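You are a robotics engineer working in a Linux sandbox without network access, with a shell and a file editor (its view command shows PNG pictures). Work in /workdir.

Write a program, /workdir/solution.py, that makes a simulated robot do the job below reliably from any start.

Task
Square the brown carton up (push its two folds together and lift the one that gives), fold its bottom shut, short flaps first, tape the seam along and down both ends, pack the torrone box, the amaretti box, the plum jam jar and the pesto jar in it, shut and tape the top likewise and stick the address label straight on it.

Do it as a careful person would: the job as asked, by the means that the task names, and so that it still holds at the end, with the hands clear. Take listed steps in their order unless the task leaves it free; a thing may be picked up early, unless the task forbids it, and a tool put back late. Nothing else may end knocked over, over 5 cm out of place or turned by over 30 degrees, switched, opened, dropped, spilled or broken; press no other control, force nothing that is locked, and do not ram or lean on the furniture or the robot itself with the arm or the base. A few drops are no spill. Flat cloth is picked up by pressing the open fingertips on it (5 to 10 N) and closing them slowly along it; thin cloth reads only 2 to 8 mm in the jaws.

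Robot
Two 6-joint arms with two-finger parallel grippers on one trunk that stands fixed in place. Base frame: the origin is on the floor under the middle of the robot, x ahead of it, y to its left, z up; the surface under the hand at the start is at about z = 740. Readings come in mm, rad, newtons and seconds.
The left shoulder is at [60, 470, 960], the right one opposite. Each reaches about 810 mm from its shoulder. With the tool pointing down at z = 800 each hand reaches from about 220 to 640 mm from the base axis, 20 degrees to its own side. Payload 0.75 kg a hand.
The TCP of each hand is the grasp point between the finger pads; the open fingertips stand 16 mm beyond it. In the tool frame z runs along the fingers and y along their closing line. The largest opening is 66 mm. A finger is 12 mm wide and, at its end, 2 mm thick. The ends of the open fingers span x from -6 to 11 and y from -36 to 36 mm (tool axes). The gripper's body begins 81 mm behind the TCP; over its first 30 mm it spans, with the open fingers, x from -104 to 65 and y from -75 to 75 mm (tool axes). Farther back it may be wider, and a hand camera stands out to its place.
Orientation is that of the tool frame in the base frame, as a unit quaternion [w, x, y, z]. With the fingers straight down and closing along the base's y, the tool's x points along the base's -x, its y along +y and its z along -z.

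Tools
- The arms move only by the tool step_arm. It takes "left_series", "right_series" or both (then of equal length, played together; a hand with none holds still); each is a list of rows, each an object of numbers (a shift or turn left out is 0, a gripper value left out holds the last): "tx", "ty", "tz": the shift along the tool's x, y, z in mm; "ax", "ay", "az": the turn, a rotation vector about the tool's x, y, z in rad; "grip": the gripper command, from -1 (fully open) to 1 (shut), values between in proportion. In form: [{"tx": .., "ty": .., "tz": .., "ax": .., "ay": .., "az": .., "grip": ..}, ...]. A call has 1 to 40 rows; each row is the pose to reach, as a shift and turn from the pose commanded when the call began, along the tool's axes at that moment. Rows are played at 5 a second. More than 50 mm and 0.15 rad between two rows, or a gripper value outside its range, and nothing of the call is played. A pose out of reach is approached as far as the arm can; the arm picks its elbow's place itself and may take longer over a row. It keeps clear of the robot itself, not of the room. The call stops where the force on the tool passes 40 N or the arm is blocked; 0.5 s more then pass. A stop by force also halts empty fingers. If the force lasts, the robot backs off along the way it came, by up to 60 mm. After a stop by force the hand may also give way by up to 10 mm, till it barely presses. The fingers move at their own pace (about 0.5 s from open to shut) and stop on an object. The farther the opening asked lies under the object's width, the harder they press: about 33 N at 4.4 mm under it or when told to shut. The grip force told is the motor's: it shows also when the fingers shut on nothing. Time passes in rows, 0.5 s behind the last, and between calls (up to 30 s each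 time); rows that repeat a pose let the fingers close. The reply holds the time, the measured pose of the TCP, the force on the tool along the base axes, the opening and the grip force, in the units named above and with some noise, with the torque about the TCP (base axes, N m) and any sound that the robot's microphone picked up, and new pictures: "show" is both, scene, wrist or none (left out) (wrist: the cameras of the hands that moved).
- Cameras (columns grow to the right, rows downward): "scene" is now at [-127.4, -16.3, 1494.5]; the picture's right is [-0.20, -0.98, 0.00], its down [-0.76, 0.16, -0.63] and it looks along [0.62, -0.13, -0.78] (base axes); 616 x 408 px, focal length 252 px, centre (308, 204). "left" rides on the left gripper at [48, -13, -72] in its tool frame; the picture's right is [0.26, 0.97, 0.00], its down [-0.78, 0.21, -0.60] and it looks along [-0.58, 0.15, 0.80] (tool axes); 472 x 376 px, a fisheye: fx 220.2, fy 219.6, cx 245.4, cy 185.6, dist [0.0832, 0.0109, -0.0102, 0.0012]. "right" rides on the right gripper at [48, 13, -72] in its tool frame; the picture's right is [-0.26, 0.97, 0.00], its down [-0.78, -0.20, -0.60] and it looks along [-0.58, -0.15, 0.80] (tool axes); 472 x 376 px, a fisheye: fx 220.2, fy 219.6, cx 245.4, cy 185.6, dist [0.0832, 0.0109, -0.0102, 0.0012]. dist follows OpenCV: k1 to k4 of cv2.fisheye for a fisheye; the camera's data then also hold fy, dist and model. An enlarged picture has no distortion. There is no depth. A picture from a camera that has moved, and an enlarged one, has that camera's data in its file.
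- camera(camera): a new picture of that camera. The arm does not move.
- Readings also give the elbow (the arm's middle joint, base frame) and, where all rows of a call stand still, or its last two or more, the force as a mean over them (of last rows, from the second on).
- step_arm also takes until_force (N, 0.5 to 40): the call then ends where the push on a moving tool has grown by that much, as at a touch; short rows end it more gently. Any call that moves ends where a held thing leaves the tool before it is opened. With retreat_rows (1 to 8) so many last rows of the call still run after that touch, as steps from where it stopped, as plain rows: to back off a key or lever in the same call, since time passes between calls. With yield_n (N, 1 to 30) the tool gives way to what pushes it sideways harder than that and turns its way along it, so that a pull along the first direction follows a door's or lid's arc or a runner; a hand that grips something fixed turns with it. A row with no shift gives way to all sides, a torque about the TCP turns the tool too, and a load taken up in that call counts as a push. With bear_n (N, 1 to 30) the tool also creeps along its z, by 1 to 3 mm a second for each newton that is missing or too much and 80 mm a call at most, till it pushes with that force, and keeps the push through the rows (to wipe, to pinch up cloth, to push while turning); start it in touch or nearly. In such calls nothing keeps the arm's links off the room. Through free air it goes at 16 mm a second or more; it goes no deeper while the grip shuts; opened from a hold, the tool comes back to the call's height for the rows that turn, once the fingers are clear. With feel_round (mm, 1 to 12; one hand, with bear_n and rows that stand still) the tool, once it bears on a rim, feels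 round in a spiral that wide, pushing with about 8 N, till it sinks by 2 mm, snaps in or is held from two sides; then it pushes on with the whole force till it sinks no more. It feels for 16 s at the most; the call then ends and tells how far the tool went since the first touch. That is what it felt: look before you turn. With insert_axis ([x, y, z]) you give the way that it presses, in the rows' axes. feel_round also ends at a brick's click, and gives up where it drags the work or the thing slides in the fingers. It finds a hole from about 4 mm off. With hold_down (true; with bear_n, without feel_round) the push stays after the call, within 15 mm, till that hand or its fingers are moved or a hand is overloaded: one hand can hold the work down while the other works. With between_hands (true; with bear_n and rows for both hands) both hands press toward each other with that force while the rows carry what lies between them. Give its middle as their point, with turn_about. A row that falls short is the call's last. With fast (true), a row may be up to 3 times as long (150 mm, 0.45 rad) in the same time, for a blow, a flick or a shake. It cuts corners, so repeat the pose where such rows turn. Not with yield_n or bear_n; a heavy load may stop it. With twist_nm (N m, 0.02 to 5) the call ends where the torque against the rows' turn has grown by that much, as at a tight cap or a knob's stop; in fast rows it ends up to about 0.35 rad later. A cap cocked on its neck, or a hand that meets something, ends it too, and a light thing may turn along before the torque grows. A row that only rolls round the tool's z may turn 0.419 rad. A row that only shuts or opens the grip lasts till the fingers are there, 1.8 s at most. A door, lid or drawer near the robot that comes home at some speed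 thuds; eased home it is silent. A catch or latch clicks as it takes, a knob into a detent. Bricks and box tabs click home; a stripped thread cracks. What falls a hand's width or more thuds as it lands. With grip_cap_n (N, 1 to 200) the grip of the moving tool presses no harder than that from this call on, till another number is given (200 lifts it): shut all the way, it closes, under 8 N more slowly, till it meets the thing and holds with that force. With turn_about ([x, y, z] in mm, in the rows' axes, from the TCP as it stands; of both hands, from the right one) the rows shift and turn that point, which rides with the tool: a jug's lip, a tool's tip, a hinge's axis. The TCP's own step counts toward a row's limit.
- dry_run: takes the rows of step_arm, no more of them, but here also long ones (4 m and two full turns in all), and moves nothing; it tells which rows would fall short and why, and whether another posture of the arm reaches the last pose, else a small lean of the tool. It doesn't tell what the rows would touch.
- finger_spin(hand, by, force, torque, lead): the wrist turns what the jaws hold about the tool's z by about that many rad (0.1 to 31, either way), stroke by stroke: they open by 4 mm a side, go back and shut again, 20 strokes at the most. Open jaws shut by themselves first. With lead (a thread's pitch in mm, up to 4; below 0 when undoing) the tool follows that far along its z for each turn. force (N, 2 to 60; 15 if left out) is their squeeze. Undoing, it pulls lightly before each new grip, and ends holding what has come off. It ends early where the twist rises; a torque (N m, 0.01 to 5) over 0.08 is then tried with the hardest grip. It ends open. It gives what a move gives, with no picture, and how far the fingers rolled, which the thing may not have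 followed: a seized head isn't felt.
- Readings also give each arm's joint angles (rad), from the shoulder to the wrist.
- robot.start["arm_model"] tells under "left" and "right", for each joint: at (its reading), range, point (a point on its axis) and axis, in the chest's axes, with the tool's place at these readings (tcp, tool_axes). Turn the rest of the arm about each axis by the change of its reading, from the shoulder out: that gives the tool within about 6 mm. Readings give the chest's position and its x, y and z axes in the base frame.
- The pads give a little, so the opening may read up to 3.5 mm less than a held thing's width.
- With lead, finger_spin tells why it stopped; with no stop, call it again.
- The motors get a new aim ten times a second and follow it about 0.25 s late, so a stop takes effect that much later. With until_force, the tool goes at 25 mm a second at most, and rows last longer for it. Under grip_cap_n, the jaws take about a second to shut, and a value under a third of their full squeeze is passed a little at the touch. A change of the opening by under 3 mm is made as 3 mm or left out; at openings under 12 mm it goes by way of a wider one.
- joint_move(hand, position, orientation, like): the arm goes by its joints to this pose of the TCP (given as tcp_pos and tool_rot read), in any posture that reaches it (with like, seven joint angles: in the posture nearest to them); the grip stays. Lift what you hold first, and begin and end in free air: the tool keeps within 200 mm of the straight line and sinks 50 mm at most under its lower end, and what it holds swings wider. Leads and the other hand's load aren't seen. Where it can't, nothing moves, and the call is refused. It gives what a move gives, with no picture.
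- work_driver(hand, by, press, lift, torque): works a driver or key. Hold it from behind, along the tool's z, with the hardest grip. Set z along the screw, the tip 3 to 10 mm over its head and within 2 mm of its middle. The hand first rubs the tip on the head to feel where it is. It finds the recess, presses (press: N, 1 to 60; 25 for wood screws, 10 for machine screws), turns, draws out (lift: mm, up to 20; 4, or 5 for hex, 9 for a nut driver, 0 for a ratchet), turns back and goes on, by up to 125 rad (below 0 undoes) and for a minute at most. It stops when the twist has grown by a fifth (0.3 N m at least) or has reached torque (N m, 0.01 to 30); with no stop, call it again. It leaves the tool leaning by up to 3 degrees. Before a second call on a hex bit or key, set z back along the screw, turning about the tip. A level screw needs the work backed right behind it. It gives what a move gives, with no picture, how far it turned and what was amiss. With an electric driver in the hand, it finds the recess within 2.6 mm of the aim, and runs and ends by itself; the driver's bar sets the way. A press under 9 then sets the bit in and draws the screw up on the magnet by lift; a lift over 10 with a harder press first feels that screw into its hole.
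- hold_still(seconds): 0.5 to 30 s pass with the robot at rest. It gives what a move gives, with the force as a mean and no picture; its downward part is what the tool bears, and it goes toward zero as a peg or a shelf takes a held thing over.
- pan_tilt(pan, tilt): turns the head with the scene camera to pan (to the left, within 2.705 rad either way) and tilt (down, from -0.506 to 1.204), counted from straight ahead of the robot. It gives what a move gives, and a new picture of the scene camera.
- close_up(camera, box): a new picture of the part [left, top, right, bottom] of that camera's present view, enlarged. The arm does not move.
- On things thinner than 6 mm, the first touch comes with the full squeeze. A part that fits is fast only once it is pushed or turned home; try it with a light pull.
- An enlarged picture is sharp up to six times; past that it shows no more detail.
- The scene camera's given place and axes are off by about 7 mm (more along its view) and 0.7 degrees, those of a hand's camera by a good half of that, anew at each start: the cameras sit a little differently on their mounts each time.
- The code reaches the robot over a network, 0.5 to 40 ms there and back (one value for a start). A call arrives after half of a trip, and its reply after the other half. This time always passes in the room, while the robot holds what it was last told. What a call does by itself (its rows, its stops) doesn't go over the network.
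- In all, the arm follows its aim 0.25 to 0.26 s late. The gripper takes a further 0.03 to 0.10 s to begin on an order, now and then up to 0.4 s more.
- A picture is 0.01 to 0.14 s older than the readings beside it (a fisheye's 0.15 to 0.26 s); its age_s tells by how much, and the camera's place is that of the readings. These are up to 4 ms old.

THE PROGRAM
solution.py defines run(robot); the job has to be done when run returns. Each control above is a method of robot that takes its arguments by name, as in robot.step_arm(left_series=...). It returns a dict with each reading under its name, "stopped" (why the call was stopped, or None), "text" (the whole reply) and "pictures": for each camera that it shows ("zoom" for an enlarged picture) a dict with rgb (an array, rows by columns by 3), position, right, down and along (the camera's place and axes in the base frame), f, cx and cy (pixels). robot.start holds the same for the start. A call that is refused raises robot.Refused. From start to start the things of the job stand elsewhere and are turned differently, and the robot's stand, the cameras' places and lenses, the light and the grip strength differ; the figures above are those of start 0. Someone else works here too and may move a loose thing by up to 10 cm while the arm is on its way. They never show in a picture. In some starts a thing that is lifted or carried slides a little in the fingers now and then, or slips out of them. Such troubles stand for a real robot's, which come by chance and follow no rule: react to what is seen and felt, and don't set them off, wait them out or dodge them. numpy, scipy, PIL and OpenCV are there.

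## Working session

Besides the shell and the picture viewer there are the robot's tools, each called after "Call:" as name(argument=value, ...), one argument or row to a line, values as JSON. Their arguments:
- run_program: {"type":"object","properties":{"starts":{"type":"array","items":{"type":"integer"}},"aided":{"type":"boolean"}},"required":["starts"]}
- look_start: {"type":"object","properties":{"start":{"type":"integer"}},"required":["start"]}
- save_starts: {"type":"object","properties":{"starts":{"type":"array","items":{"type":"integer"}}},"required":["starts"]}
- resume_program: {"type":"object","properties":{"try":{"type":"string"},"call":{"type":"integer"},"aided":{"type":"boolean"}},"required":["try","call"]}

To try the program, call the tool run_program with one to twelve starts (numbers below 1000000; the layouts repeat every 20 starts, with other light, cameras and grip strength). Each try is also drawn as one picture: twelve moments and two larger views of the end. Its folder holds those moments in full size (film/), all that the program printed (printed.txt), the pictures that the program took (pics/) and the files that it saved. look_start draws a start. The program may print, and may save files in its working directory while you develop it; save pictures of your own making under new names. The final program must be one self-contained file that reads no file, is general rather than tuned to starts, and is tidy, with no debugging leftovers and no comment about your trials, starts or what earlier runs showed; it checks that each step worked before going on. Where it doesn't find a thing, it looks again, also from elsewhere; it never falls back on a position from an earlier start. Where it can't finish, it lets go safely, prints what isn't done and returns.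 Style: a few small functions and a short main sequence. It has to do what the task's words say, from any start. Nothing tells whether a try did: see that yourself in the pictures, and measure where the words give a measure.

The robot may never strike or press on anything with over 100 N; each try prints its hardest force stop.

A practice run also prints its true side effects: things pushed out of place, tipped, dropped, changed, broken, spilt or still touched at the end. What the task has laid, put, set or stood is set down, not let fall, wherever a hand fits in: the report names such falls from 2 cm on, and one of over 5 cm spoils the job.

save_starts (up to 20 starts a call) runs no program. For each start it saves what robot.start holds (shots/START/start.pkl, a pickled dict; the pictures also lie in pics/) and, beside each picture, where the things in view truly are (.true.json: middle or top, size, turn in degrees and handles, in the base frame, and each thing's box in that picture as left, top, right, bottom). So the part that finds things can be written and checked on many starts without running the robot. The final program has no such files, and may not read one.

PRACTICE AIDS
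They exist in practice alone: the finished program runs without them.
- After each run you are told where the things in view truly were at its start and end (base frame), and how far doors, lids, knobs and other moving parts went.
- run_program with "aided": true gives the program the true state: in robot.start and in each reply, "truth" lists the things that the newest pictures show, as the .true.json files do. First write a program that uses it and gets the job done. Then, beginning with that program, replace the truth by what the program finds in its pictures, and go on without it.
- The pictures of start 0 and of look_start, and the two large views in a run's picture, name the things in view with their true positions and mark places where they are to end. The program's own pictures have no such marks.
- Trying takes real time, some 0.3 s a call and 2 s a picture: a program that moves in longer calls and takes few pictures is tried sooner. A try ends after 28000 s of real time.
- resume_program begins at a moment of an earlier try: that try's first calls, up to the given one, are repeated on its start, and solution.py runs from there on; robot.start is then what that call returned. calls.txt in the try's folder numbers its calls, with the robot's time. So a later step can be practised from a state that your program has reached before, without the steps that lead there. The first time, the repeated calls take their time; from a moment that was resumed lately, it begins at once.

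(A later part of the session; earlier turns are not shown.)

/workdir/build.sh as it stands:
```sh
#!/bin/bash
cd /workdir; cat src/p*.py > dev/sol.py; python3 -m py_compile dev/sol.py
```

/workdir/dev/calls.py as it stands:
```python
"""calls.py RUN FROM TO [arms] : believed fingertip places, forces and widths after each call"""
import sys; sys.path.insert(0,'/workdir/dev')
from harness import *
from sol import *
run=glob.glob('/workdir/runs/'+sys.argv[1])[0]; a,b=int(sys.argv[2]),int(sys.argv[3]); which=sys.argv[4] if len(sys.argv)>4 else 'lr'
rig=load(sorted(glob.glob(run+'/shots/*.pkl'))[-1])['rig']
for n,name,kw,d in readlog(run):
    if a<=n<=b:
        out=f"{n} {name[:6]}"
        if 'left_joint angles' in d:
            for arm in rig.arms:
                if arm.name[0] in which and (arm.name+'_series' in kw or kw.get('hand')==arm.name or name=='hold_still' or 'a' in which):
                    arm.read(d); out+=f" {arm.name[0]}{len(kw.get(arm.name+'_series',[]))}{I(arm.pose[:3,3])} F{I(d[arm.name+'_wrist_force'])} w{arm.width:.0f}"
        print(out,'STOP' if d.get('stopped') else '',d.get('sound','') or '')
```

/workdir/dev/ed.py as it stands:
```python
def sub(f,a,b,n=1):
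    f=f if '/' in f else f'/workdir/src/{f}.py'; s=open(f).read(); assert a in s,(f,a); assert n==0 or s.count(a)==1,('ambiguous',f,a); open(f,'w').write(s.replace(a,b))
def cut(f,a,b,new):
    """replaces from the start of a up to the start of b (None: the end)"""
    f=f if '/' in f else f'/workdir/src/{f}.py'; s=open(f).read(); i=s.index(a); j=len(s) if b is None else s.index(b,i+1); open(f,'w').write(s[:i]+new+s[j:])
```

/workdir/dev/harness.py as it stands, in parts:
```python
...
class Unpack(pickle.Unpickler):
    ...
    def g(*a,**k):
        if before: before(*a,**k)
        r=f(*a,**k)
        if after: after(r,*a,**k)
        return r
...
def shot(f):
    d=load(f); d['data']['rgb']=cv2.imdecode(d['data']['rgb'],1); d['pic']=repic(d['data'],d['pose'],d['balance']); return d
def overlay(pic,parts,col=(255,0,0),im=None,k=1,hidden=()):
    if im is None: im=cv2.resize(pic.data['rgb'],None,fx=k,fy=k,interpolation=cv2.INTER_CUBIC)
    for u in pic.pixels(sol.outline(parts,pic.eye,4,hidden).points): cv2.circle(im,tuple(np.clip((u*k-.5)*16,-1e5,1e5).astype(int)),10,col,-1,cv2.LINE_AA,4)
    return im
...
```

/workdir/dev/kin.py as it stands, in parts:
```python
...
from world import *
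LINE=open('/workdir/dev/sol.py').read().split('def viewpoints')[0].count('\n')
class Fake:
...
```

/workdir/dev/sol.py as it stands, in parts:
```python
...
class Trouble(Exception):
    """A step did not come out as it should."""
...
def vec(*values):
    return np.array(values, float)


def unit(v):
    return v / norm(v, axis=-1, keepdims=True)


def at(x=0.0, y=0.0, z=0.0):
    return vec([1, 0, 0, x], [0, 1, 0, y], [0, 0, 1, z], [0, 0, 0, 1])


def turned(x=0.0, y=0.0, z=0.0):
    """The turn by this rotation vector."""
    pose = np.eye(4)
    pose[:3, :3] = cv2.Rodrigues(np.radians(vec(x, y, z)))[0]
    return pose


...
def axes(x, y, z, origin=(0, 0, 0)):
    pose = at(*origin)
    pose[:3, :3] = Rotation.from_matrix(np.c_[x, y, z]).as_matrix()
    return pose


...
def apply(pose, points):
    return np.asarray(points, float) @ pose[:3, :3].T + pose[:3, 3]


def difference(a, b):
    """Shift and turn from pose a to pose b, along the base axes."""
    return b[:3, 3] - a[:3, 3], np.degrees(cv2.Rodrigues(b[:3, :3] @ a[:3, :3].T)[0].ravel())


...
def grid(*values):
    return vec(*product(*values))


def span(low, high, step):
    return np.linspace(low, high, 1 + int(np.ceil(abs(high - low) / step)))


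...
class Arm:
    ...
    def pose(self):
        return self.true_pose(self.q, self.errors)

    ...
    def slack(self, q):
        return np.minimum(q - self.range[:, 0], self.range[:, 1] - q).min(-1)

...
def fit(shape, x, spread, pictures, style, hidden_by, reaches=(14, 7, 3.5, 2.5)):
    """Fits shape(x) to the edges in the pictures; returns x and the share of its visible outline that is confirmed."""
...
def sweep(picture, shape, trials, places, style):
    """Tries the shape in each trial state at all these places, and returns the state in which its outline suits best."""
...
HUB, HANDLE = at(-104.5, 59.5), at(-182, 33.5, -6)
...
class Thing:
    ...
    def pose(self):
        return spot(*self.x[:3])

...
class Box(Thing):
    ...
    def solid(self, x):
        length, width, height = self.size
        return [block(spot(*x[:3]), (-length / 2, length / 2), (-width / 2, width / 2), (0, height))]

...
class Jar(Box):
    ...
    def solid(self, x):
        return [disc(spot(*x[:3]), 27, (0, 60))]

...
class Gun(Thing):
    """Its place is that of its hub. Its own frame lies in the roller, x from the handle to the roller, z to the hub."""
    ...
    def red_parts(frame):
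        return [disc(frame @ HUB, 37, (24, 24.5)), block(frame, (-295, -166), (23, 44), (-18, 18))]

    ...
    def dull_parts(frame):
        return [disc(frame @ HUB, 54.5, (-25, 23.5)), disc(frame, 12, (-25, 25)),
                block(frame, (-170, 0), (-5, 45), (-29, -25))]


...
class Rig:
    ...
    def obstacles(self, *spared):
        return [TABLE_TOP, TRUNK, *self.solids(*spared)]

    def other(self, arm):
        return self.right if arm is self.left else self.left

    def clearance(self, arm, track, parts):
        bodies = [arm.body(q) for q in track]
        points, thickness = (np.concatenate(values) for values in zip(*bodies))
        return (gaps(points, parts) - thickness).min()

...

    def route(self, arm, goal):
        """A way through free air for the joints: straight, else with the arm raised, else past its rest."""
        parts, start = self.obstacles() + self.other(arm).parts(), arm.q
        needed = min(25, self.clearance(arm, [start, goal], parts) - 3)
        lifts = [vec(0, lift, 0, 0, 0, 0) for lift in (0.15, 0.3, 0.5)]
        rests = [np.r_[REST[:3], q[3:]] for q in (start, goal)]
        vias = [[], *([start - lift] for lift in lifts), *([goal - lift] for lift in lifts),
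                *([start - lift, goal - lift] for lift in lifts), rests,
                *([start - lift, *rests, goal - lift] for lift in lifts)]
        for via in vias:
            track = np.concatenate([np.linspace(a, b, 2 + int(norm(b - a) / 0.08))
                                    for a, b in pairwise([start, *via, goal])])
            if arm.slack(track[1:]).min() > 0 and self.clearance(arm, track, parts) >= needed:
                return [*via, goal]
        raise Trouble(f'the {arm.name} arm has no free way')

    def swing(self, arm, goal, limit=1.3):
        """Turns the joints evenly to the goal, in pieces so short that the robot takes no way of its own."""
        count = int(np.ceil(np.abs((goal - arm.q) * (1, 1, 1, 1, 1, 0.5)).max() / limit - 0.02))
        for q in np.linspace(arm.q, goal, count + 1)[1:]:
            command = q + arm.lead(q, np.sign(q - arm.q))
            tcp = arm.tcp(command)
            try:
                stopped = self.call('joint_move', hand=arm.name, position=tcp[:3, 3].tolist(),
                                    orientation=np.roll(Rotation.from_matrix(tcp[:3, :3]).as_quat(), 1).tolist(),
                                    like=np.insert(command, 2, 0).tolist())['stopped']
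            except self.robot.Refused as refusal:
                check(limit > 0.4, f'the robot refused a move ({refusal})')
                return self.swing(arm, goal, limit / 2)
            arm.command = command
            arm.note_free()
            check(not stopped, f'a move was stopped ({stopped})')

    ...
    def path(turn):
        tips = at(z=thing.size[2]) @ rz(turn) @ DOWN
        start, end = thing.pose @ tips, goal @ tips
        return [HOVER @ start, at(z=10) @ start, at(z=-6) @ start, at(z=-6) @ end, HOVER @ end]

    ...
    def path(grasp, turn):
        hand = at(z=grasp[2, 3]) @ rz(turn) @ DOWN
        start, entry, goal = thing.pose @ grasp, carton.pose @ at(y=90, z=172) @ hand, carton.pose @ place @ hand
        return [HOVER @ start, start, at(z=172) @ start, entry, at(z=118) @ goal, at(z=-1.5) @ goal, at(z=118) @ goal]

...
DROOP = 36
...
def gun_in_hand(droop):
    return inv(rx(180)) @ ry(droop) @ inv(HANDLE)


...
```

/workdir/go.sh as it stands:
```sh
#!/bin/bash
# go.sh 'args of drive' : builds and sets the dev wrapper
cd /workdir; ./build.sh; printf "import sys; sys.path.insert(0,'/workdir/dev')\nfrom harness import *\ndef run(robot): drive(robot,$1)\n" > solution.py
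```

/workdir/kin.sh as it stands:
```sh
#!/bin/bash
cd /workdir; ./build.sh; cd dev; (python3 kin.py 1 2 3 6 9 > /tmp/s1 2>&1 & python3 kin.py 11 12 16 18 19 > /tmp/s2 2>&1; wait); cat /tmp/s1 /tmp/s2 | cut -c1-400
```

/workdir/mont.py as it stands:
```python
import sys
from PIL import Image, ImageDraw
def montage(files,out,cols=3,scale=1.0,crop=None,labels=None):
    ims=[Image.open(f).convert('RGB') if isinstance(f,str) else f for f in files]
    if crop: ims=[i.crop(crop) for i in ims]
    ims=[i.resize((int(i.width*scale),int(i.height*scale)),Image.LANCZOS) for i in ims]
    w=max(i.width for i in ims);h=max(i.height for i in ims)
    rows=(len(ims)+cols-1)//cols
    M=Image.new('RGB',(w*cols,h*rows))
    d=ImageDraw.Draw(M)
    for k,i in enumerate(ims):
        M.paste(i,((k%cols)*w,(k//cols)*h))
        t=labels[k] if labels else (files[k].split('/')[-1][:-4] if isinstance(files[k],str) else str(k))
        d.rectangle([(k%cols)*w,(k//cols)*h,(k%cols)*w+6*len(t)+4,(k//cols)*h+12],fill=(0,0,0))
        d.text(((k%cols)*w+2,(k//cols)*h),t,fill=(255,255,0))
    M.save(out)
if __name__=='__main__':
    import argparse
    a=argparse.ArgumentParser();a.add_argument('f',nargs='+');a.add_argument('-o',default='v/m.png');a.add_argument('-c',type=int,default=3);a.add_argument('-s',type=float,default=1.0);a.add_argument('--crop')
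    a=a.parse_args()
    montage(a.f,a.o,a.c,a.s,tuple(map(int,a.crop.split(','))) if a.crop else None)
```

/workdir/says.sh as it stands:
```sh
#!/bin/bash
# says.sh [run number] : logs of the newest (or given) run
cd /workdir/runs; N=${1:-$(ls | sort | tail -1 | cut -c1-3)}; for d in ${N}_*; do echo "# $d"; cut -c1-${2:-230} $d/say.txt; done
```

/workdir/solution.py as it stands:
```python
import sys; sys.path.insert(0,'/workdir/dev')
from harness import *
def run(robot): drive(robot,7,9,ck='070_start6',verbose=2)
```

Call:
resume_program(
  try="070_start6",
  call=315,
  aided=true,
)

```text
start 6: the program ran to its end; ended at 421 s after 19 calls; force stops 0; side effects: none; picture: runs/073_start6/film.png
truly, at the start (base frame, mm): brown carton middle [372.0, -134.0, 742.0], turned -99.0 degrees; torrone box middle [318.0, 86.0, 755.0], turned -98.0 degrees; brown carton inside top [323.0, -126.0, 823.0], turned -99.0 degrees; amaretti box middle [368.0, 254.0, 758.0], turned 61.0 degrees; plum jam jar middle [399.0, 83.0, 770.0], turned -1.0 degrees; pesto jar middle [232.0, 165.0, 770.0], turned -177.0 degrees; address label middle [506.0, 173.0, 815.0], turned -90.0 degrees; brown carton left wall middle [377.0, -99.0, 748.0], turned to 2.0 degrees (shut 90.0, open 0.0); brown carton left bottom flap middle [286.0, -85.0, 748.0], turned to 0.0 degrees (shut 90.0, open 0.0); brown carton front bottom flap middle [277.0, -119.0, 742.0], turned to 0.0 degrees (shut 90.0, open 0.0); brown carton left top flap middle [469.0, -113.0, 748.0], turned to 0.0 degrees (shut 90.0, open 0.0); label feeder middle [532.0, 173.0, 777.0], turned -90.0 degrees; brown carton front top flap middle [467.0, -148.0, 742.0], turned to 0.0 degrees (shut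 90.0, open 0.0); brown carton back wall middle [348.0, -292.0, 751.0], turned to 178.0 degrees (shut 90.0, open 0.0); brown carton back bottom flap middle [253.0, -277.0, 751.0], turned to 0.0 degrees (shut 90.0, open 0.0); brown carton back top flap middle [443.0, -306.0, 751.0], turned to 0.0 degrees (shut 90.0, open 0.0)
truly, at the end (base frame, mm): brown carton middle [268.0, -232.0, 876.0], turned -64.0 degrees; torrone box middle [587.0, 442.0, 755.0], turned -180.0 degrees; brown carton inside top [341.0, -196.0, 926.0], turned -64.0 degrees; amaretti box middle [427.0, 442.0, 758.0], turned 3.0 degrees; plum jam jar middle [585.0, 352.0, 770.0], turned -1.0 degrees; pesto jar middle [302.0, 443.0, 770.0], turned -172.0 degrees; address label middle [506.0, 173.0, 815.0], turned -90.0 degrees; brown carton left wall middle [292.0, -94.0, 876.0], turned to 87.6 degrees (shut 90.0, open 0.0); brown carton right wall middle [394.0, -304.0, 876.0], turned to 87.6 degrees (shut 90.0, open 0.0); brown carton left bottom flap middle [308.0, -131.0, 925.0], turned to 94.8 degrees (shut 90.0, open 0.0); brown carton right bottom flap middle [378.0, -267.0, 925.0], turned to 94.2 degrees (shut 90.0, open 0.0); brown carton back wall middle [418.0, -166.0, 876.0], turned to 92.4 degrees (shut 90.0, open 0.0); brown carton front bottom flap middle [297.0, -217.0, 956.0], turned to 53.3 degrees (shut 90.0, open 0.0); brown carton back bottom flap middle [388.0, -180.0, 956.0], turned to 53.2 degrees (shut 90.0, open 0.0); brown carton left top flap middle [292.0, -94.0, 784.0], turned to -0.0 degrees (shut 90.0, open 0.0); brown carton right top flap middle [394.0, -304.0, 784.0], turned to 0.0 degrees (shut 90.0, open 0.0)
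truly, parts that move: brown carton left wall turns from 90 (shut) to 0 (open) degrees: 2 at the start, 2 to 87.6 on the way, 87.6 at the end; brown carton left bottom flap turns from 90 (shut) to 0 (open) degrees: 0 at the start, 0 to 94.8 on the way, 94.8 at the end; brown carton front bottom flap turns from 90 (shut) to 0 (open) degrees: 0 at the start, 0 to 53.4 on the way, 53.3 at the end; brown carton left top flap turns from 90 (shut) to 0 (open) degrees: 0 at the start, 0 to 0 on the way, -0 at the end; brown carton front top flap turns from 90 (shut) to 0 (open) degrees: 0 at the start, -0.3 to 0.2 on the way, -0.3 at the end; brown carton back wall turns from 90 (shut) to 0 (open) degrees: 178 at the start, 92.4 to 178 on the way, 92.4 at the end; brown carton back bottom flap turns from 90 (shut) to 0 (open) degrees: 0 at the start, 0 to 53.4 on the way, 53.2 at the end; brown carton back top flap turns from 90 (shut) to 0 (open) degrees: 0 at the start, 0 to 0 on the way, 0 at the end
```

```bash
cd /workdir; ./says.sh
```

```text
# 073_start6
   316 head carton 0.65 [340 17 -4 88 52 98 50 96] err[-5 -2 -0] kB53 k92 fB53 lB95 l88 rB94 r88
   324 head carton 0.63 [340 17 -4 88 51 99 50 96] err[-5 -2 -0] kB53 k92 fB53 lB95 l88 rB94 r88
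   331 head carton 0.60 [337 -198 26 87 52 99 52 95] err[-4 -1 0] kB53 k92 fB53 lB95 l88 rB94 r88
   332 head tape gu 0.78 [495 -540 14]  
FAIL 7 Trouble('the right arm has no free way') call 333 @tape_seam:1594 take_gun:1553 take:1366 travel:864 travel_to:856 route:836
```

```bash
cd /workdir; python3 - <<'EOF'
import sys; sys.path.insert(0,'/workdir/dev')
from ed import *
cut('p5','    def route(','    def swing(','''    def route(self, arm, goal):
        """A way through free air for the joints: straight, else by postures drawn back from its two ends."""
        parts, start = self.obstacles() + self.other(arm).parts(), arm.q
        needed = min(25, self.clearance(arm, [start, goal], parts) - 3)

        def free(a, b):
            track = np.linspace(a, b, 2 + int(norm(b - a) / 0.08))
            return arm.slack(track[1:]).min() > 0 and self.clearance(arm, track, parts) >= needed

        def exits(q):
            shifts = grid((0, -0.35, 0.35), (-0.15, -0.3, -0.55), (0, -0.45), [0], [0], [0])
            return [q] + [via for via in (*q + shifts, np.r_[REST[:3], q[3:]]) if free(q, via)]

        def length(way):
            return sum(norm((b - a) * (1, 1, 1, 0.4, 0.4, 0.2)) for a, b in pairwise([start, *way, goal]))

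        if free(start, goal):
            return [goal]
        for way in sorted(product(exits(start), exits(goal)), key=length):
            if free(*way):
                return [*way, goal]
        raise Trouble(f'the {arm.name} arm has no free way')

''')
EOF
./kin.sh | cut -c1-200
```

```text
1 sim 859s 349 calls cpu 13s [18 l:bend=5@1668]
2 sim 917s 389 calls cpu 15s [9 l:trunk=5@1297] [16 l:bend=8@1297] [18 l:bend=7@1668]
3 sim 906s 383 calls cpu 14s [9 l:trunk=5@1297] [16 l:bend=8@1297] [18 l:bend=7@1668]
6 sim 914s 387 calls cpu 15s [9 l:trunk=5@1297] [16 l:bend=8@1297] [18 l:bend=7@1668]
9 sim 908s 384 calls cpu 14s [9 l:trunk=5@1297] [16 l:bend=8@1297] [18 l:bend=7@1668]
11 sim 923s 391 calls cpu 15s [9 l:trunk=5@1297] [16 l:bend=8@1297] [18 l:bend=7@1668 l:trunk=0@1641]
12 sim 897s 380 calls cpu 13s [16 l:bend=8@1297] [18 l:bend=5@1668]
16 sim 906s 384 calls cpu 14s [9 l:trunk=5@1297] [16 l:bend=8@1297] [18 l:bend=7@1668]
18 sim 905s 382 calls cpu 14s [18 l:bend=5@1668]
19 sim 919s 389 calls cpu 14s [9 l:trunk=5@1297] [16 l:bend=8@1297] [18 l:bend=7@1668]
```

```bash
cd /workdir; ./go.sh "7,9,ck='070_start6',verbose=2"
```

```text
(no output)
```

Call:
resume_program(
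  try="070_start6",
  call=315,
  aided=true,
)

```text
start 6: the program ran to its end; ended at 510 s after 65 calls; force stops 0; side effects: none; picture: runs/074_start6/film.png
truly, at the start (base frame, mm): brown carton middle [372.0, -134.0, 742.0], turned -99.0 degrees; torrone box middle [318.0, 86.0, 755.0], turned -98.0 degrees; brown carton inside top [323.0, -126.0, 823.0], turned -99.0 degrees; amaretti box middle [368.0, 254.0, 758.0], turned 61.0 degrees; plum jam jar middle [399.0, 83.0, 770.0], turned -1.0 degrees; pesto jar middle [232.0, 165.0, 770.0], turned -177.0 degrees; address label middle [506.0, 173.0, 815.0], turned -90.0 degrees; brown carton left wall middle [377.0, -99.0, 748.0], turned to 2.0 degrees (shut 90.0, open 0.0); brown carton left bottom flap middle [286.0, -85.0, 748.0], turned to 0.0 degrees (shut 90.0, open 0.0); brown carton front bottom flap middle [277.0, -119.0, 742.0], turned to 0.0 degrees (shut 90.0, open 0.0); brown carton left top flap middle [469.0, -113.0, 748.0], turned to 0.0 degrees (shut 90.0, open 0.0); label feeder middle [532.0, 173.0, 777.0], turned -90.0 degrees; brown carton front top flap middle [467.0, -148.0, 742.0], turned to 0.0 degrees (shut 90.0, open 0.0); brown carton back wall middle [348.0, -292.0, 751.0], turned to 178.0 degrees (shut 90.0, open 0.0); brown carton back bottom flap middle [253.0, -277.0, 751.0], turned to 0.0 degrees (shut 90.0, open 0.0); brown carton back top flap middle [443.0, -306.0, 751.0], turned to 0.0 degrees (shut 90.0, open 0.0)
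truly, at the end (base frame, mm): brown carton middle [303.0, -169.0, 876.0], turned -77.0 degrees; torrone box middle [587.0, 442.0, 755.0], turned -180.0 degrees; brown carton inside top [383.0, -150.0, 926.0], turned -77.0 degrees; amaretti box middle [427.0, 442.0, 758.0], turned 3.0 degrees; plum jam jar middle [585.0, 352.0, 770.0], turned -1.0 degrees; pesto jar middle [302.0, 443.0, 770.0], turned -172.0 degrees; address label middle [506.0, 173.0, 815.0], turned -90.0 degrees; red tape gun middle [382.0, -374.0, 767.0], turned -20.0 degrees; brown carton right wall middle [409.0, -261.0, 876.0], turned to 92.1 degrees (shut 90.0, open 0.0); brown carton right bottom flap middle [398.0, -222.0, 925.0], turned to 94.0 degrees (shut 90.0, open 0.0); brown carton right top flap middle [408.0, -261.0, 784.0], turned to 0.0 degrees (shut 90.0, open 0.0); label feeder middle [532.0, 173.0, 777.0], turned -90.0 degrees; brown carton back bottom flap middle [430.0, -134.0, 956.0], turned to 53.4 degrees (shut 90.0, open 0.0); brown carton front bottom flap middle [335.0, -161.0, 956.0], turned to 53.3 degrees (shut 90.0, open 0.0)
truly, parts that move: brown carton left wall turns from 90 (shut) to 0 (open) degrees: 2 at the start, 2 to 92.2 on the way, 92.1 at the end; brown carton left bottom flap turns from 90 (shut) to 0 (open) degrees: 0 at the start, 0 to 94.8 on the way, 94.7 at the end; brown carton front bottom flap turns from 90 (shut) to 0 (open) degrees: 0 at the start, 0 to 90.3 on the way, 53.3 at the end; brown carton left top flap turns from 90 (shut) to 0 (open) degrees: 0 at the start, 0 to 0 on the way, -0 at the end; brown carton front top flap turns from 90 (shut) to 0 (open) degrees: 0 at the start, -0.4 to 0.2 on the way, -0.2 at the end; brown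 carton back wall turns from 90 (shut) to 0 (open) degrees: 178 at the start, 87.8 to 178 on the way, 87.9 at the end; brown carton back bottom flap turns from 90 (shut) to 0 (open) degrees: 0 at the start, 0 to 90.5 on the way, 53.4 at the end; brown carton back top flap turns from 90 (shut) to 0 (open) degrees: 0 at the start, 0 to 3.4 on the way, 1.5 at the end
```

```bash
cd /workdir; ./says.sh; python3 dev/calls.py 074_start6 332 400
```

```text
# 074_start6
   316 head carton 0.65 [340 17 -4 88 52 98 50 96] err[-5 -2 -0] kB53 k92 fB53 lB95 l88 rB94 r88
   324 head carton 0.63 [340 17 -4 88 51 99 50 96] err[-5 -2 -0] kB53 k92 fB53 lB95 l88 rB94 r88
   331 head carton 0.58 [337 -197 26 87 53 99 52 95] err[-4 -1 0] kB53 k92 fB53 lB95 l88 rB94 r88
   332 head tape gu 0.77 [495 -540 14]  
   337 hand tape gu 0.92 [493 -537 15] err[-6 3 -0] 
   339 hand tape gu 0.87 [495 -539 16] err[-4 1 1] 
   352 head carton 0.65 [337 -197 26 87 53 99 52 95] err[-4 -2 0] kB53 k92 fB53 lB95 l88 rB94 r88
   357 head carton 0.77 [337 -197 27 87 90 89 90 90] err[-4 -1 1] kB90 k92 fB90 lB95 l88 rB94
  !! refused 373 joint_move it found no way there; nothing moved
  !! stopped 378 stopped in row 1 (right hand): the held thing left the tool; the comma
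FAIL 7 Trouble('a move was stopped (stopped in row 1 (right hand): the held thing left the tool;  call 378 @tape_seam:1623 lay_gun_down:1586 reach:783 play:762 recover:776 check:25
332 close_  
333 step_a r1[308 -357 898] F[1 1 -4] w44  
334 joint_ r0[339 -451 931] F[2 -1 -2] w44  
335 joint_ r0[482 -647 946] F[-6 2 -0] w44  
336 joint_ r0[426 -584 837] F[-6 1 0] w44  
337 camera  
338 step_a r3[425 -581 798] F[2 -1 2] w44  
339 camera  
340 step_a r3[427 -584 762] F[0 1 2] w44  
341 step_a r1[428 -585 762] F[0 1 3] w22  
342 step_a r15[506 -563 897] F[-8 1 -4] w22  
343 step_a r6[507 -563 965] F[2 -1 -8] w22  
344 joint_ r0[487 -559 1097] F[9 -1 0] w22  
345 joint_ r0[477 -504 1026] F[-7 4 -6] w22  
346 joint_ r0[501 -514 1037] F[1 0 -2] w22  
347 camera  
348 close_  
349 step_a l1[364 -36 896] F[2 -2 -2] w66  
350 joint_ l0[480 8 1126] F[2 -2 -2] w66  
351 joint_ l0[294 -130 1035] F[-2 2 2] w66  
352 close_  
353 step_a l1[305 -123 1001] F[2 -2 2] w66  
354 step_a l1[305 -123 999] F[3 -5 -2] w66  
355 step_a l1[301 -126 1006] F[0 0 -4] w66  
356 step_a l9[301 -130 938] F[-1 2 12] w64  
357 close_  
358 step_a r6[486 -496 912] F[1 -2 -3] w22  
359 step_a r1[487 -495 912] F[-6 3 -2] w22  
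360 step_a r40[443 -405 1075] F[2 -4 -8] w22  
361 step_a r31[363 -237 1122] F[-1 -0 -2] w22  
362 step_a l3[303 -126 970] F[1 -1 -2] w66  
363 step_a l1[302 -126 975] F[-0 3 -3] w0  
364 step_a l18[355 -93 965] F[8 -10 1] w0  
365 step_a l1[354 -94 964] F[-8 8 1] w0  
366 step_a l1[355 -93 961] F[-7 6 2] w0  
367 step_a l4[356 -95 934] F[-0 0 12] w0  
368 step_a r40[260 -32 1103] F[0 -9 -8] w22  
369 step_a r40[243 0 1033] F[0 13 -2] w22  
370 step_a r2[246 -6 1041] F[-0 12 -3] w22  
371 step_a r10[239 6 1157] F[-1 -12 -10] w22  
372 step_a l7[400 30 1045] F[9 -7 2] w0  
373 joint_ l0[391 475 1025] F[6 -0 1] w0  
374 joint_ r0[406 -95 1178] F[7 15 5] w22  
375 joint_ r0[504 -243 1214] F[11 7 5] w22  
376 joint_ r0[530 -406 1265] F[10 2 5] w22  
377 joint_ r0[510 -567 960] F[2 -1 2] w22  
378 step_a r3[510 -566 956] F[3 0 0] w0 STOP 
379 camera  
```

```bash
cd /workdir; ls runs/074_start6/film runs/074_start6/pics | tr '\n' ' '; python3 mont.py runs/074_start6/film/0[3-9]*.png runs/074_start6/film/1*.png -c 3 -s 0.8 -o v/a.png
```

```text
runs/074_start6/film: 00_397s.png 01_418s.png 02_418s.png 03_442s.png 04_442s.png 05_469s.png 06_469s.png 07_496s.png 08_496s.png 09_510s.png 10_510s.png 11_510s.png  runs/074_start6/pics: 361_zoom.json 361_zoom.png 369_zoom.json 369_zoom.png 377_zoom.json 377_zoom.png 378_zoom.json 378_zoom.png 383_right.json 383_right.png 385_right.json 385_right.png 394_right.json 394_right.png 395_zoom.json 395_zoom.png 399_zoom.json 399_zoom.png 404_zoom.json 404_zoom.png 429_scene.json 429_scene.png 
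```

View /workdir/v/a.png

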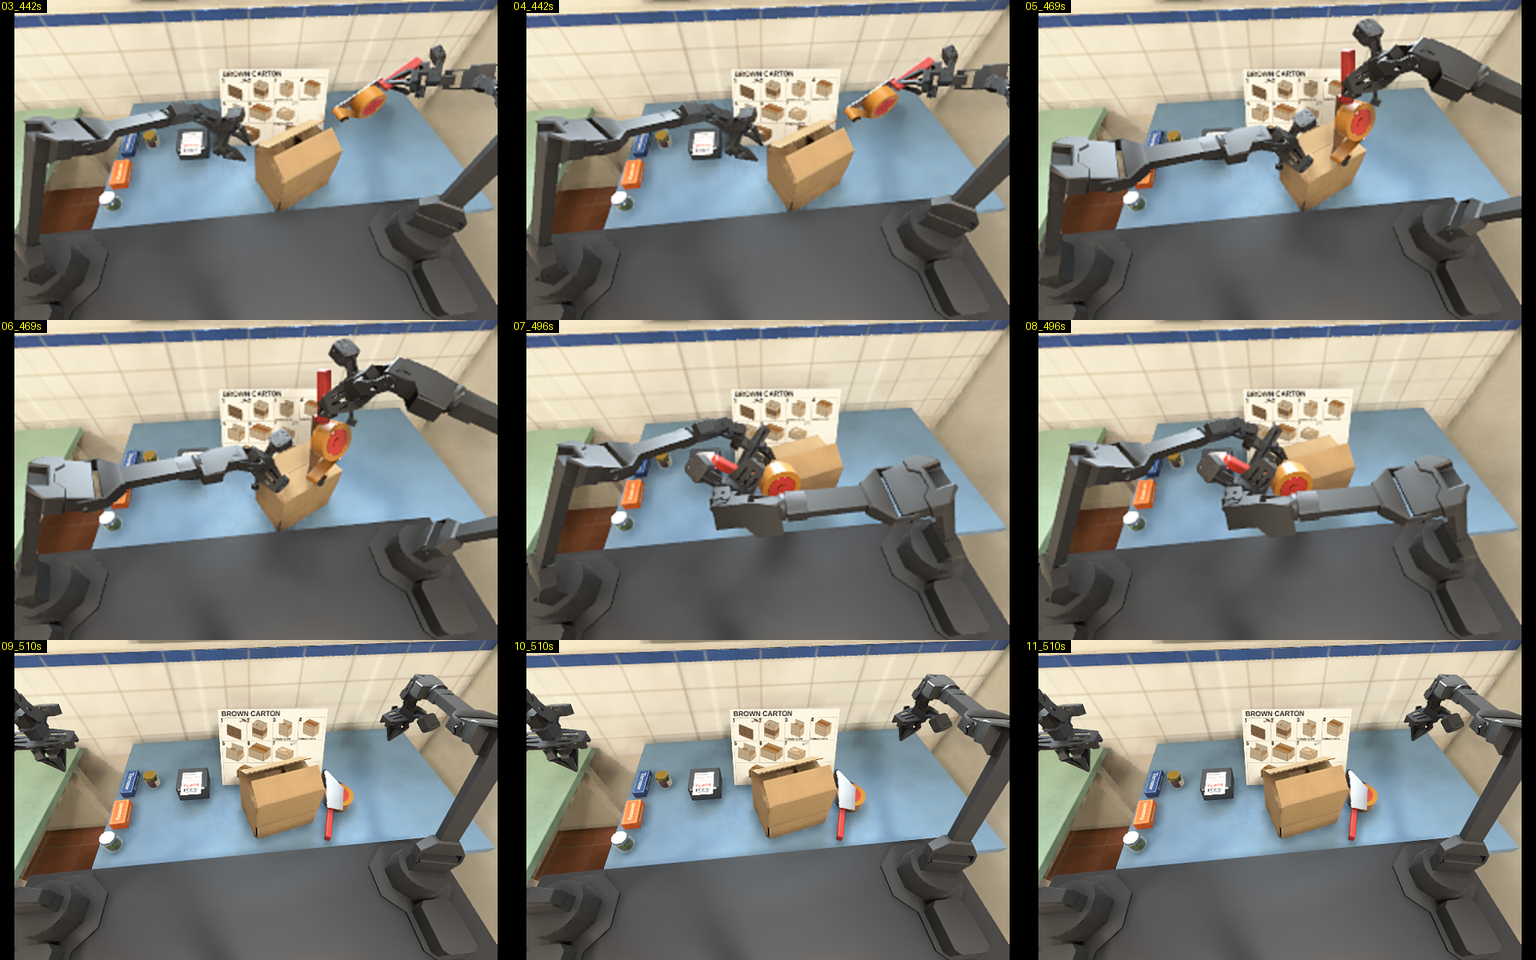

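```bash
cd /workdir; cat > /tmp/a.py <<'EOF'
import sys; sys.path.insert(0,'/workdir/dev')
from harness import *
from sol import *
from PIL import Image
sys.path.insert(0,'/workdir'); from mont import montage
after=shot('runs/074_start6/shots/0352.pkl')['rig']; ih=after.gun.in_hand
print(difference(gun_in_hand(DROOP)@HANDLE,ih@HANDLE))
ims=[]
for n in (347,348,357):
    d=shot(f'runs/074_start6/shots/{n:04d}.pkl'); rig=d['rig']; fr=rig.right.pose@ih
    im=overlay(d['pic'],Gun.red_parts(fr)+Gun.dull_parts(fr),(0,255,0),k=1.3)
    if n==357: im=overlay(d['pic'],rig.carton.solid(rig.carton.x),(0,0,255),im,k=1.3)
    ims.append(Image.fromarray(im)); print(n,d['T'].get('red tape gun'),apply(fr,(-142,51,0)))
montage(ims,'v/a.png',2,1)
EOF
python3 /tmp/a.py; cat dev/gunx.py | head -60
```

```text
(array([-5.4,  0.1,  0.1]), array([ -0.2, -14.1,   0.2]))
347 {'name': 'red tape gun', 'centre': [497.0, -496.0, 1001.0], 'size': [307.0, 125.0, 58.0], 'yaw': 105.0, 'tilt': 95, 'foot_top_z': [860.0, 1143.0], 'handles': [[512.0, -561.0, 1069.0]]} [ 498.7 -493.8 1002.1]
348 {'name': 'red tape gun', 'centre': [497.0, -496.0, 1001.0], 'size': [307.0, 125.0, 58.0], 'yaw': 105.0, 'tilt': 95, 'foot_top_z': [860.0, 1143.0], 'handles': [[512.0, -561.0, 1069.0]]} [ 498.7 -493.8 1002.1]
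357 {'name': 'red tape gun', 'centre': [496.0, -495.0, 1000.0], 'size': [307.0, 125.0, 58.0], 'yaw': 105.0, 'tilt': 95, 'foot_top_z': [859.0, 1142.0], 'handles': [[512.0, -561.0, 1068.0]]} [ 498.1 -492.4 1000.8]
from motion import *
both=('left','right'); c=A(376,-51,931.6); d=A(.052,.9986,0); RH=Rx(-50)@frame([0,0,-1],[-1,0,0]); H=lambda z,u=80:tipped(c+[0,u,z],RH,-2)
og=A(150.9,32.9,118.); Qg=Rot.from_matrix([[0.807, 0.002, 0.59], [0.003, -1.0, -0.0], [0.59, 0.002, -0.807]]).as_matrix()
tool=lambda o,Q:(A(o)-Q@Qg.T@og,Q@Qg.T)
G=lambda u,z,l,x=0,w=0:tool(c+d*u+[x,0,1.8+z],upright(Rz(w)@d,l))
def setgoal(a,g): a.goal=g; a.qc,a.dirn=a.plan([g])[0]
def begin(robot):
    b=Bot(Log(robot)); b.head(-0.2,0.85); a=b.R
    if 'FAKE' not in os.environ: o,Q=gun_truth(b.T['red tape gun'],a.R[:,1]); og[:]=a.R.T@(o-a.p); Qg[:]=a.R.T@Q; say('in hand',og,np.degrees(np.arcsin(Qg[2,0])))
    a.load=(0.3,og+Qg@A(-120,45,0)); a.sync(); return b
def look(b,t,size=330,at=(0,-40,10)):
    b.zoom(c+at,size); b.state(t); a=b.R; f=lambda o:A((o-c)@d,o[2]-c[2]-1.8,(o-c)@A(d[1],-d[0],0))
    g=b.T.get('red tape gun'); o,Q=gun_truth(g,a.R[:,1]) if g else (c,np.eye(3))
    say('     roller u,z,x: true',f(o),'read',f(a.p+a.R@og),'lean %.1f'%np.degrees(np.arcsin(-Q[:,0]@d)),'roll %.1f'%np.degrees(Q[2,2]),[n for n in b.fresh if 'tape' in n and 'gun' not in n])
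def look2(b,t):
    a=b.R; f=lambda o:A((o-c)@d,o[2]-c[2]-1.8,(o-c)@A(d[1],-d[0],0))
    g=b.T.get('red tape gun'); o,Q=gun_truth(g,a.R[:,1]) if g else (c,np.eye(3))
    say(t,'C',b.T['C']['centre'],'roller true',f(o),'read',f(a.p+a.R@og),'lean %.1f'%np.degrees(np.arcsin(-Q[:,0]@d)),'read %.1f'%np.degrees(np.arcsin(-(a.R@Qg)[:,0]@d)),'F',a.force,a.width)
```

View /workdir/v/a.png

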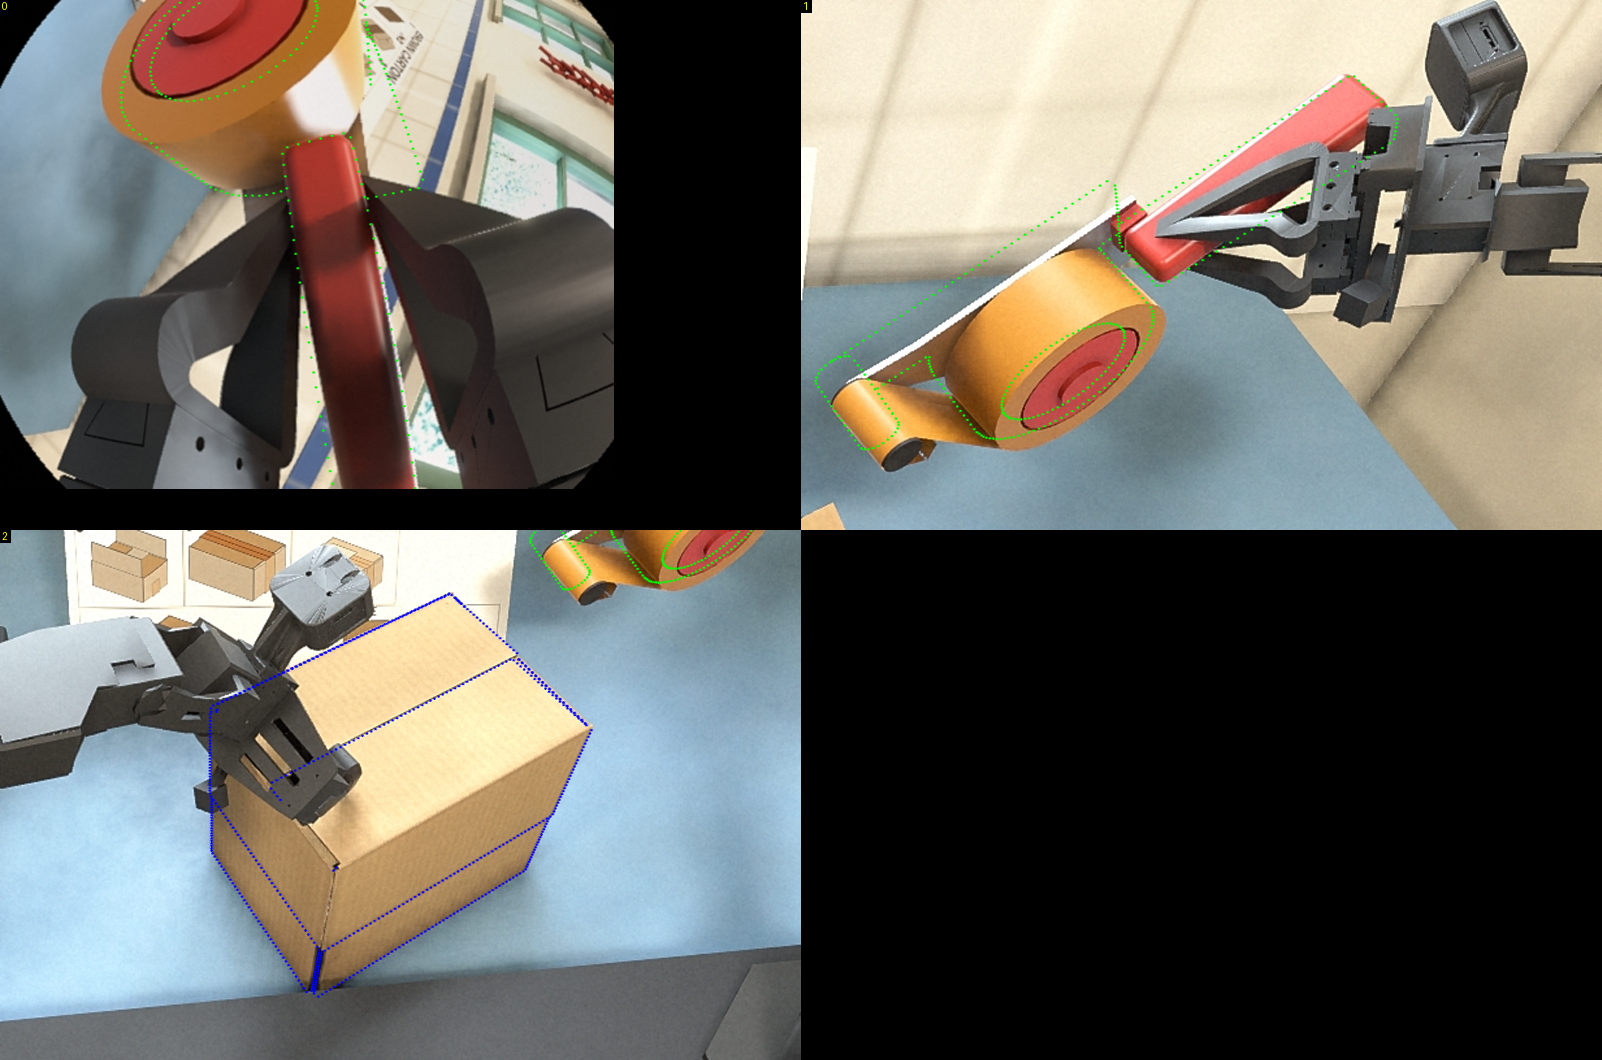

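```bash
cd /workdir; grep -n -A8 "def gun_truth" dev/*.py | cut -c1-260; sed -n '/^Style/,$p' src/p3.py
```

```text
dev/motion.py:147:def gun_truth(g,ytool):
dev/motion.py-148-    """gun origin and axes from the truth's two points and the closing axis"""
dev/motion.py-149-    c,h=A(g['centre']),A(g['handles'][0]); Q=frame(c-h,-A(ytool))@frame(A(93.4,17,0),[0,1,0]).T; return c+Q@A(142,-51,0),Q
dev/motion.py-150-def hand_points(width):
dev/motion.py-151-    """points on the outside of the gripper, tool frame"""
dev/motion.py-152-    P=[]; w=width/2
dev/motion.py-153-    for z in np.linspace(16.5,-70,9):
dev/motion.py-154-        f=min(1,(16.5-z)/71.5)
dev/motion.py-155-        for x in (-2-25*f,8+20*f*f):
```

```bash
cd /workdir; cat src/p3.py
```

```text
# -------------------------------------------------------------------------------------------------------- vision

TABLE_COLOUR = vec(120, 148, 168)
Edges = namedtuple('Edges', 'owner local points outward outer')


class Style(namedtuple('Style', 'inside outside step inner_reach', defaults=(None, 4, 0))):
    """How a thing looks: its colours, those beside it (None: any other), the spacing of points on its outline,
    and within what reach the edges between its own parts are trusted."""

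    def around(self, colour):
        return self.outside(colour) if self.outside else anything(colour) & ~self.inside(colour)


def warmth(colour):
    return np.log((colour[..., 0] + 6) / (colour[..., 2] + 6))


def greenness(colour):
    return np.log((colour[..., 1] + 6) / np.sqrt((colour[..., 0] + 6) * (colour[..., 2] + 6)))


def is_table(colour):
    return (np.abs(warmth(colour) + 0.44) < 0.26) & (greenness(colour) > -0.02) & (colour[..., 2] > 60)


def off_table(colour):
    return anything(colour) & ~is_table(colour)


def is_card(colour):
    return (np.abs(warmth(colour) - 0.62) < 0.38) & (greenness(colour) > -0.05) & (colour[..., 0] > 40)


def is_red(colour):
    return (warmth(colour) > 0.45) & (greenness(colour) < -0.2 * warmth(colour))


def is_orange(colour):
    return (warmth(colour) > 0.5) & (np.abs(greenness(colour)) < 0.25 * warmth(colour))


def is_blue(colour):
    return (warmth(colour) < -0.25) & (greenness(colour) < -0.02) & (colour[..., 2] > 60)


def is_white(colour):
    return (np.abs(warmth(colour) - 0.05) < 0.2) & (colour.min(-1) > 140)


def is_lid(colour):
    return (warmth(colour) > -0.16) & (colour[..., 1] > 70)


def anything(colour):
    return np.isfinite(colour[..., 0])


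class Picture:
    """A picture with its camera's place; fix corrects the place that the robot told."""

    def __init__(self, data, fix, balance=1.0):
        self.data, self.balance = data, balance
        self.told = axes(data['right'], data['down'], data['along'], data['position'])
        self.pose = fix @ self.told

    @cached_property
    def image(self):
        return cv2.GaussianBlur((self.data['rgb'] * self.balance).astype(np.float32), (0, 0), 0.7)

    @property
    def eye(self):
        return self.pose[:3, 3]

    def pixels(self, points):
        x, y, z = np.moveaxis((points - self.eye) @ self.pose[:3, :3], -1, 0)
        data, scale = self.data, 1 / np.maximum(z, 1e-3)
        if data.get('model') == 'fisheye':
            radius = np.hypot(x, y) + 1e-9
            angle = np.minimum(np.arctan2(radius, z), 1.5)
            scale = angle * np.polyval([*data['dist'][::-1], 1], angle ** 2) / radius
        return np.stack([data['cx'] + data['f'] * x * scale, data['cy'] + data.get('fy', data['f']) * y * scale], -1)

    def colours(self, points):
        """The colours at which a table of points is seen; NaN outside the picture."""
        pixels = (self.pixels(points) - 0.5).astype(np.float32)
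        return cv2.remap(self.image, pixels, None, cv2.INTER_LINEAR, borderValue=(np.nan,) * 3)

    def from_above(self, xs, ys, z=TABLE):
        return self.colours(np.stack(np.broadcast_arrays(xs[:, None], ys, z), -1))


@cache
def prism(sides):
    """Face normals of the prism whose faces lie at distance 1, and its edges with the two faces of each."""
    angles = np.arange(sides) * 2 * np.pi / sides
    normals = np.r_[np.c_[np.cos(angles), np.sin(angles), 0 * angles], [(0, 0, 1), (0, 0, -1)]]
    corners = apply(rz(180 / sides), normals[:sides]) / np.cos(np.pi / sides)
    top, bottom, edges = corners + (0, 0, 1), corners - (0, 0, 1), []
    for i in range(sides):
        edges += [(top[i - 1], top[i], i, sides), (bottom[i - 1], bottom[i], i, sides + 1),
                  (top[i], bottom[i], i, (i + 1) % sides)]
    return normals, edges


def first_hit(eye, points, parts):
    """Share of the way from the eye to each point at which a part is first met; inf where none is."""
    hit = np.full(len(points), np.inf)
    for pose, half, sides in parts:
        faces = pose[:3, :3] / half @ prism(sides)[0].T
        slope = (points - eye) @ faces + 1e-12
        share = (1 - (eye - pose[:3, 3]) @ faces) / slope
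        near, far = np.where(slope < 0, share, 0).max(1), np.where(slope > 0, share, np.inf).min(1)
        hit = np.where(near < far, np.minimum(hit, near), hit)
    return hit


def on_parts(parts, owner, local):
    poses = vec(*(part.pose for part in parts))[owner]
    return np.einsum('nij,nj->ni', poses[:, :3, :3], local) + poses[:, :3, 3]


def outline(parts, eye, step, hidden_by=()):
    """Visible points on the parts' outlines; outer marks those with none of the parts behind them."""
    found = []
    for number, (pose, half, sides) in enumerate(parts):
        normals, edges = prism(sides)
        view = apply(inv(pose), eye)
        facing = normals @ (view / half) > 1
        for a, b, one, other in edges:
            a, b = a * half, b * half
            if facing[one] != facing[other] and (sides > 4 or norm(b - a) > 6):
                count = 1 + int(norm(b - a) / step)
                out = unit(np.cross(b - a, a - view))
                out = pose[:3, :3] @ out * np.sign(out @ a)
                found += [(number, a + (b - a) * (i + 0.5) / count, out) for i in range(count)]
    owner, local, outward = map(np.array, zip(*found))
    points = on_parts(parts, owner, local)
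    hit = first_hit(eye, points + 0.3 * outward, parts)
    outer = np.isinf(hit) & np.isinf(first_hit(eye, points + 5 * outward, parts))
    seen = (hit > 1) & (first_hit(eye, points, hidden_by) > 1)
    return Edges(owner[seen], local[seen], points[seen], outward[seen], outer[seen])


def colour_steps(picture, edges, reach, style):
    """For each edge point the offset in mm and the strength of the sharpest fitting colour step within reach."""
    check(len(edges.points), 'a thing is hidden')
    quarter = np.median(norm(edges.points - picture.eye, axis=1)) / picture.data['f'] / 4
    count = 10 + int(max(6, reach / quarter))
    offsets = np.arange(-count, count + 1) * quarter
    colours = picture.colours(edges.points[:, None] + offsets[:, None] * edges.outward[:, None])
    within, beyond = colours[:, :-20], colours[:, 20:]
    strength = np.sum((colours[:, 7:-13] - colours[:, 13:-7]) * unit(within - beyond + 1e-3), 2)
    fitting = style.inside(within) & np.where(edges.outer[:, None], style.around(beyond), style.inside(beyond))
    strength = np.where(fitting & np.isfinite(strength), strength, 0)
    return offsets[10:-10][strength.argmax(1)], strength.max(1)


def edge_planes(picture, parts, reach, style, hidden_by=()):
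    """The edges found near the parts' outline, each as the normal of a plane through the camera, in its axes."""
    edges = outline(parts, picture.eye, style.step, hidden_by)
    offset, strength = colour_steps(picture, edges, reach, style)
    good = (strength > 4) & (edges.outer | (reach < style.inner_reach))
    rays = edges.points - picture.eye
    normals = edges.outward - rays * (offset / np.sum(rays ** 2, 1))[:, None]
    return edges.owner[good], edges.local[good], normals[good] @ picture.pose[:3, :3]


def plane_misses(pose, parts, owner, local, normals):
    return np.sum((on_parts(parts, owner, local) - pose[:3, 3]) @ pose[:3, :3] * normals, 1)


def robust_solve(misses, x, prior, spread, scale):
    """A few Gauss-Newton steps in which misses beyond scale count less and less."""
    for _ in range(3):
        now = misses(x)
        slopes = vec(*(misses(x + nudge) - now for nudge in 0.01 * np.eye(len(x)))) / 0.01
        weighted = slopes / (1 + (now / scale) ** 2)
        x = x - np.linalg.solve(weighted @ slopes.T + np.diag(spread ** -2.0),
                                weighted @ now + (x - prior) / spread ** 2)
    return x


def fit(shape, x, spread, pictures, style, hidden_by, reaches=(14, 7, 3.5, 2.5)):
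    """Fits shape(x) to the edges in the pictures; returns x and the share of its visible outline that is confirmed."""
    def misses(x):
        parts = shape(x)
        return np.concatenate([plane_misses(picture.pose, parts, *planes) for picture, planes in zip(pictures, found)])

    prior = x
    for reach in reaches:
        found = [edge_planes(picture, shape(x), reach, style, hidden_by) for picture in pictures]
        x = robust_solve(misses, x, prior, spread, reach / 4)
    confirmed, expected = 0, 0
    for picture in pictures:
        edges = outline(shape(x), picture.eye, style.step, hidden_by)
        offset, strength = colour_steps(picture, edges, 4, style)
        confirmed += np.sum(edges.outer & (strength > 4) & (np.abs(offset) < 2.5))
        expected += np.sum(edges.outer & anything(picture.colours(edges.points[None])[0]))
    return x, confirmed / max(expected, 25)


def sweep(picture, shape, trials, places, style):
    """Tries the shape in each trial state at all these places, and returns the state in which its outline suits best."""
    options = []
    for trial in trials:
        edges = outline(shape(np.r_[places.mean(0), trial]), picture.eye, 2 * style.step)
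        points, outward = edges.points[edges.outer], edges.outward[edges.outer] * style.step
        moved = points + np.c_[places - places.mean(0), np.zeros(len(places))][:, None]
        score = np.mean([style.inside(picture.colours(moved - margin * outward))
                         & style.around(picture.colours(moved + margin * outward)) for margin in (0.75, 1.75)], (0, 2))
        options.append((score.max(), np.r_[places[score.argmax()], trial]))
    return max(options, key=lambda option: option[0])[1]
```

```bash
cd /workdir; cat >> dev/harness.py <<'EOF'
def gun_truth(g,pose):
    """the gun's true frame from the truth's two points; the turn about their line is taken from the pose"""
    from sol import vec,unit,axes,at,inv
    def fr(a,b): a=unit(a); b=unit(b-a*(a@b)); return axes(a,b,np.cross(a,b))
    c,h=vec(*g['centre']),vec(*g['handles'][0]); F=fr(c-h,pose[:3,1])@inv(fr(vec(93.4,17,0),vec(0,1,0))); F[:3,3]=c; return F@at(142,-51,0)
EOF
cat > /tmp/a.py <<'EOF'
import sys; sys.path.insert(0,'/workdir/dev')
from harness import *
from sol import *
from PIL import Image
sys.path.insert(0,'/workdir'); from mont import montage
S=[shot(f'runs/074_start6/shots/{n:04d}.pkl') for n in (347,348)]; rig=S[1]['rig']; arm=rig.right; pictures=[d['pic'] for d in S]; gun=rig.gun
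T=gun_truth(S[1]['T']['red tape gun'],arm.pose@gun_in_hand(50)); print('true',difference(gun_in_hand(0)@HANDLE,inv(arm.pose)@T@HANDLE),T[:3,3])
droop=sweep(pictures[0],lambda x:Gun.red_parts(arm.pose@gun_in_hand(x[2])),span(20,68,3)[:,None],np.zeros((1,2)),gun.style)[2]; print(droop)
ih=gun_in_hand(droop)
for k in range(2):
    before=ih; f=lambda x:before @ HANDLE @ at(*x[:3]) @ turned(*x[3:]) @ inv(HANDLE)
    x,share=fit(lambda x: Gun.red_parts(arm.pose @ f(x)), np.zeros(6), vec(4, 1, 4, 1, 5, 2), pictures,gun.style, arm.parts()[:-3] + Gun.dull_parts(arm.pose@before), (10, 6, 3, 2))
    ih=f(x); print(x,share,(arm.pose@ih)[:3,3])
fr=arm.pose@ih
montage([Image.fromarray(overlay(p,Gun.red_parts(fr)+Gun.dull_parts(fr),(0,255,0),k=1.3)) for p in pictures],'v/a.png',2,1)
EOF
python3 /tmp/a.py
```

```text
true (array([-6. , -1.1,  0.4]), array([  0.1, -45.9,  -0.3])) [ 455.  -356.9  960.3]
41.0
[-3.1  0.1 -4.  -0.3  2.4 -0.1] 0.616822429906542 [ 446.6 -357.8  961.3]
[-0.4  0.2  1.6  0.7  0.8  0.5] 0.6989247311827957 [ 448.2 -358.3  960. ]
```

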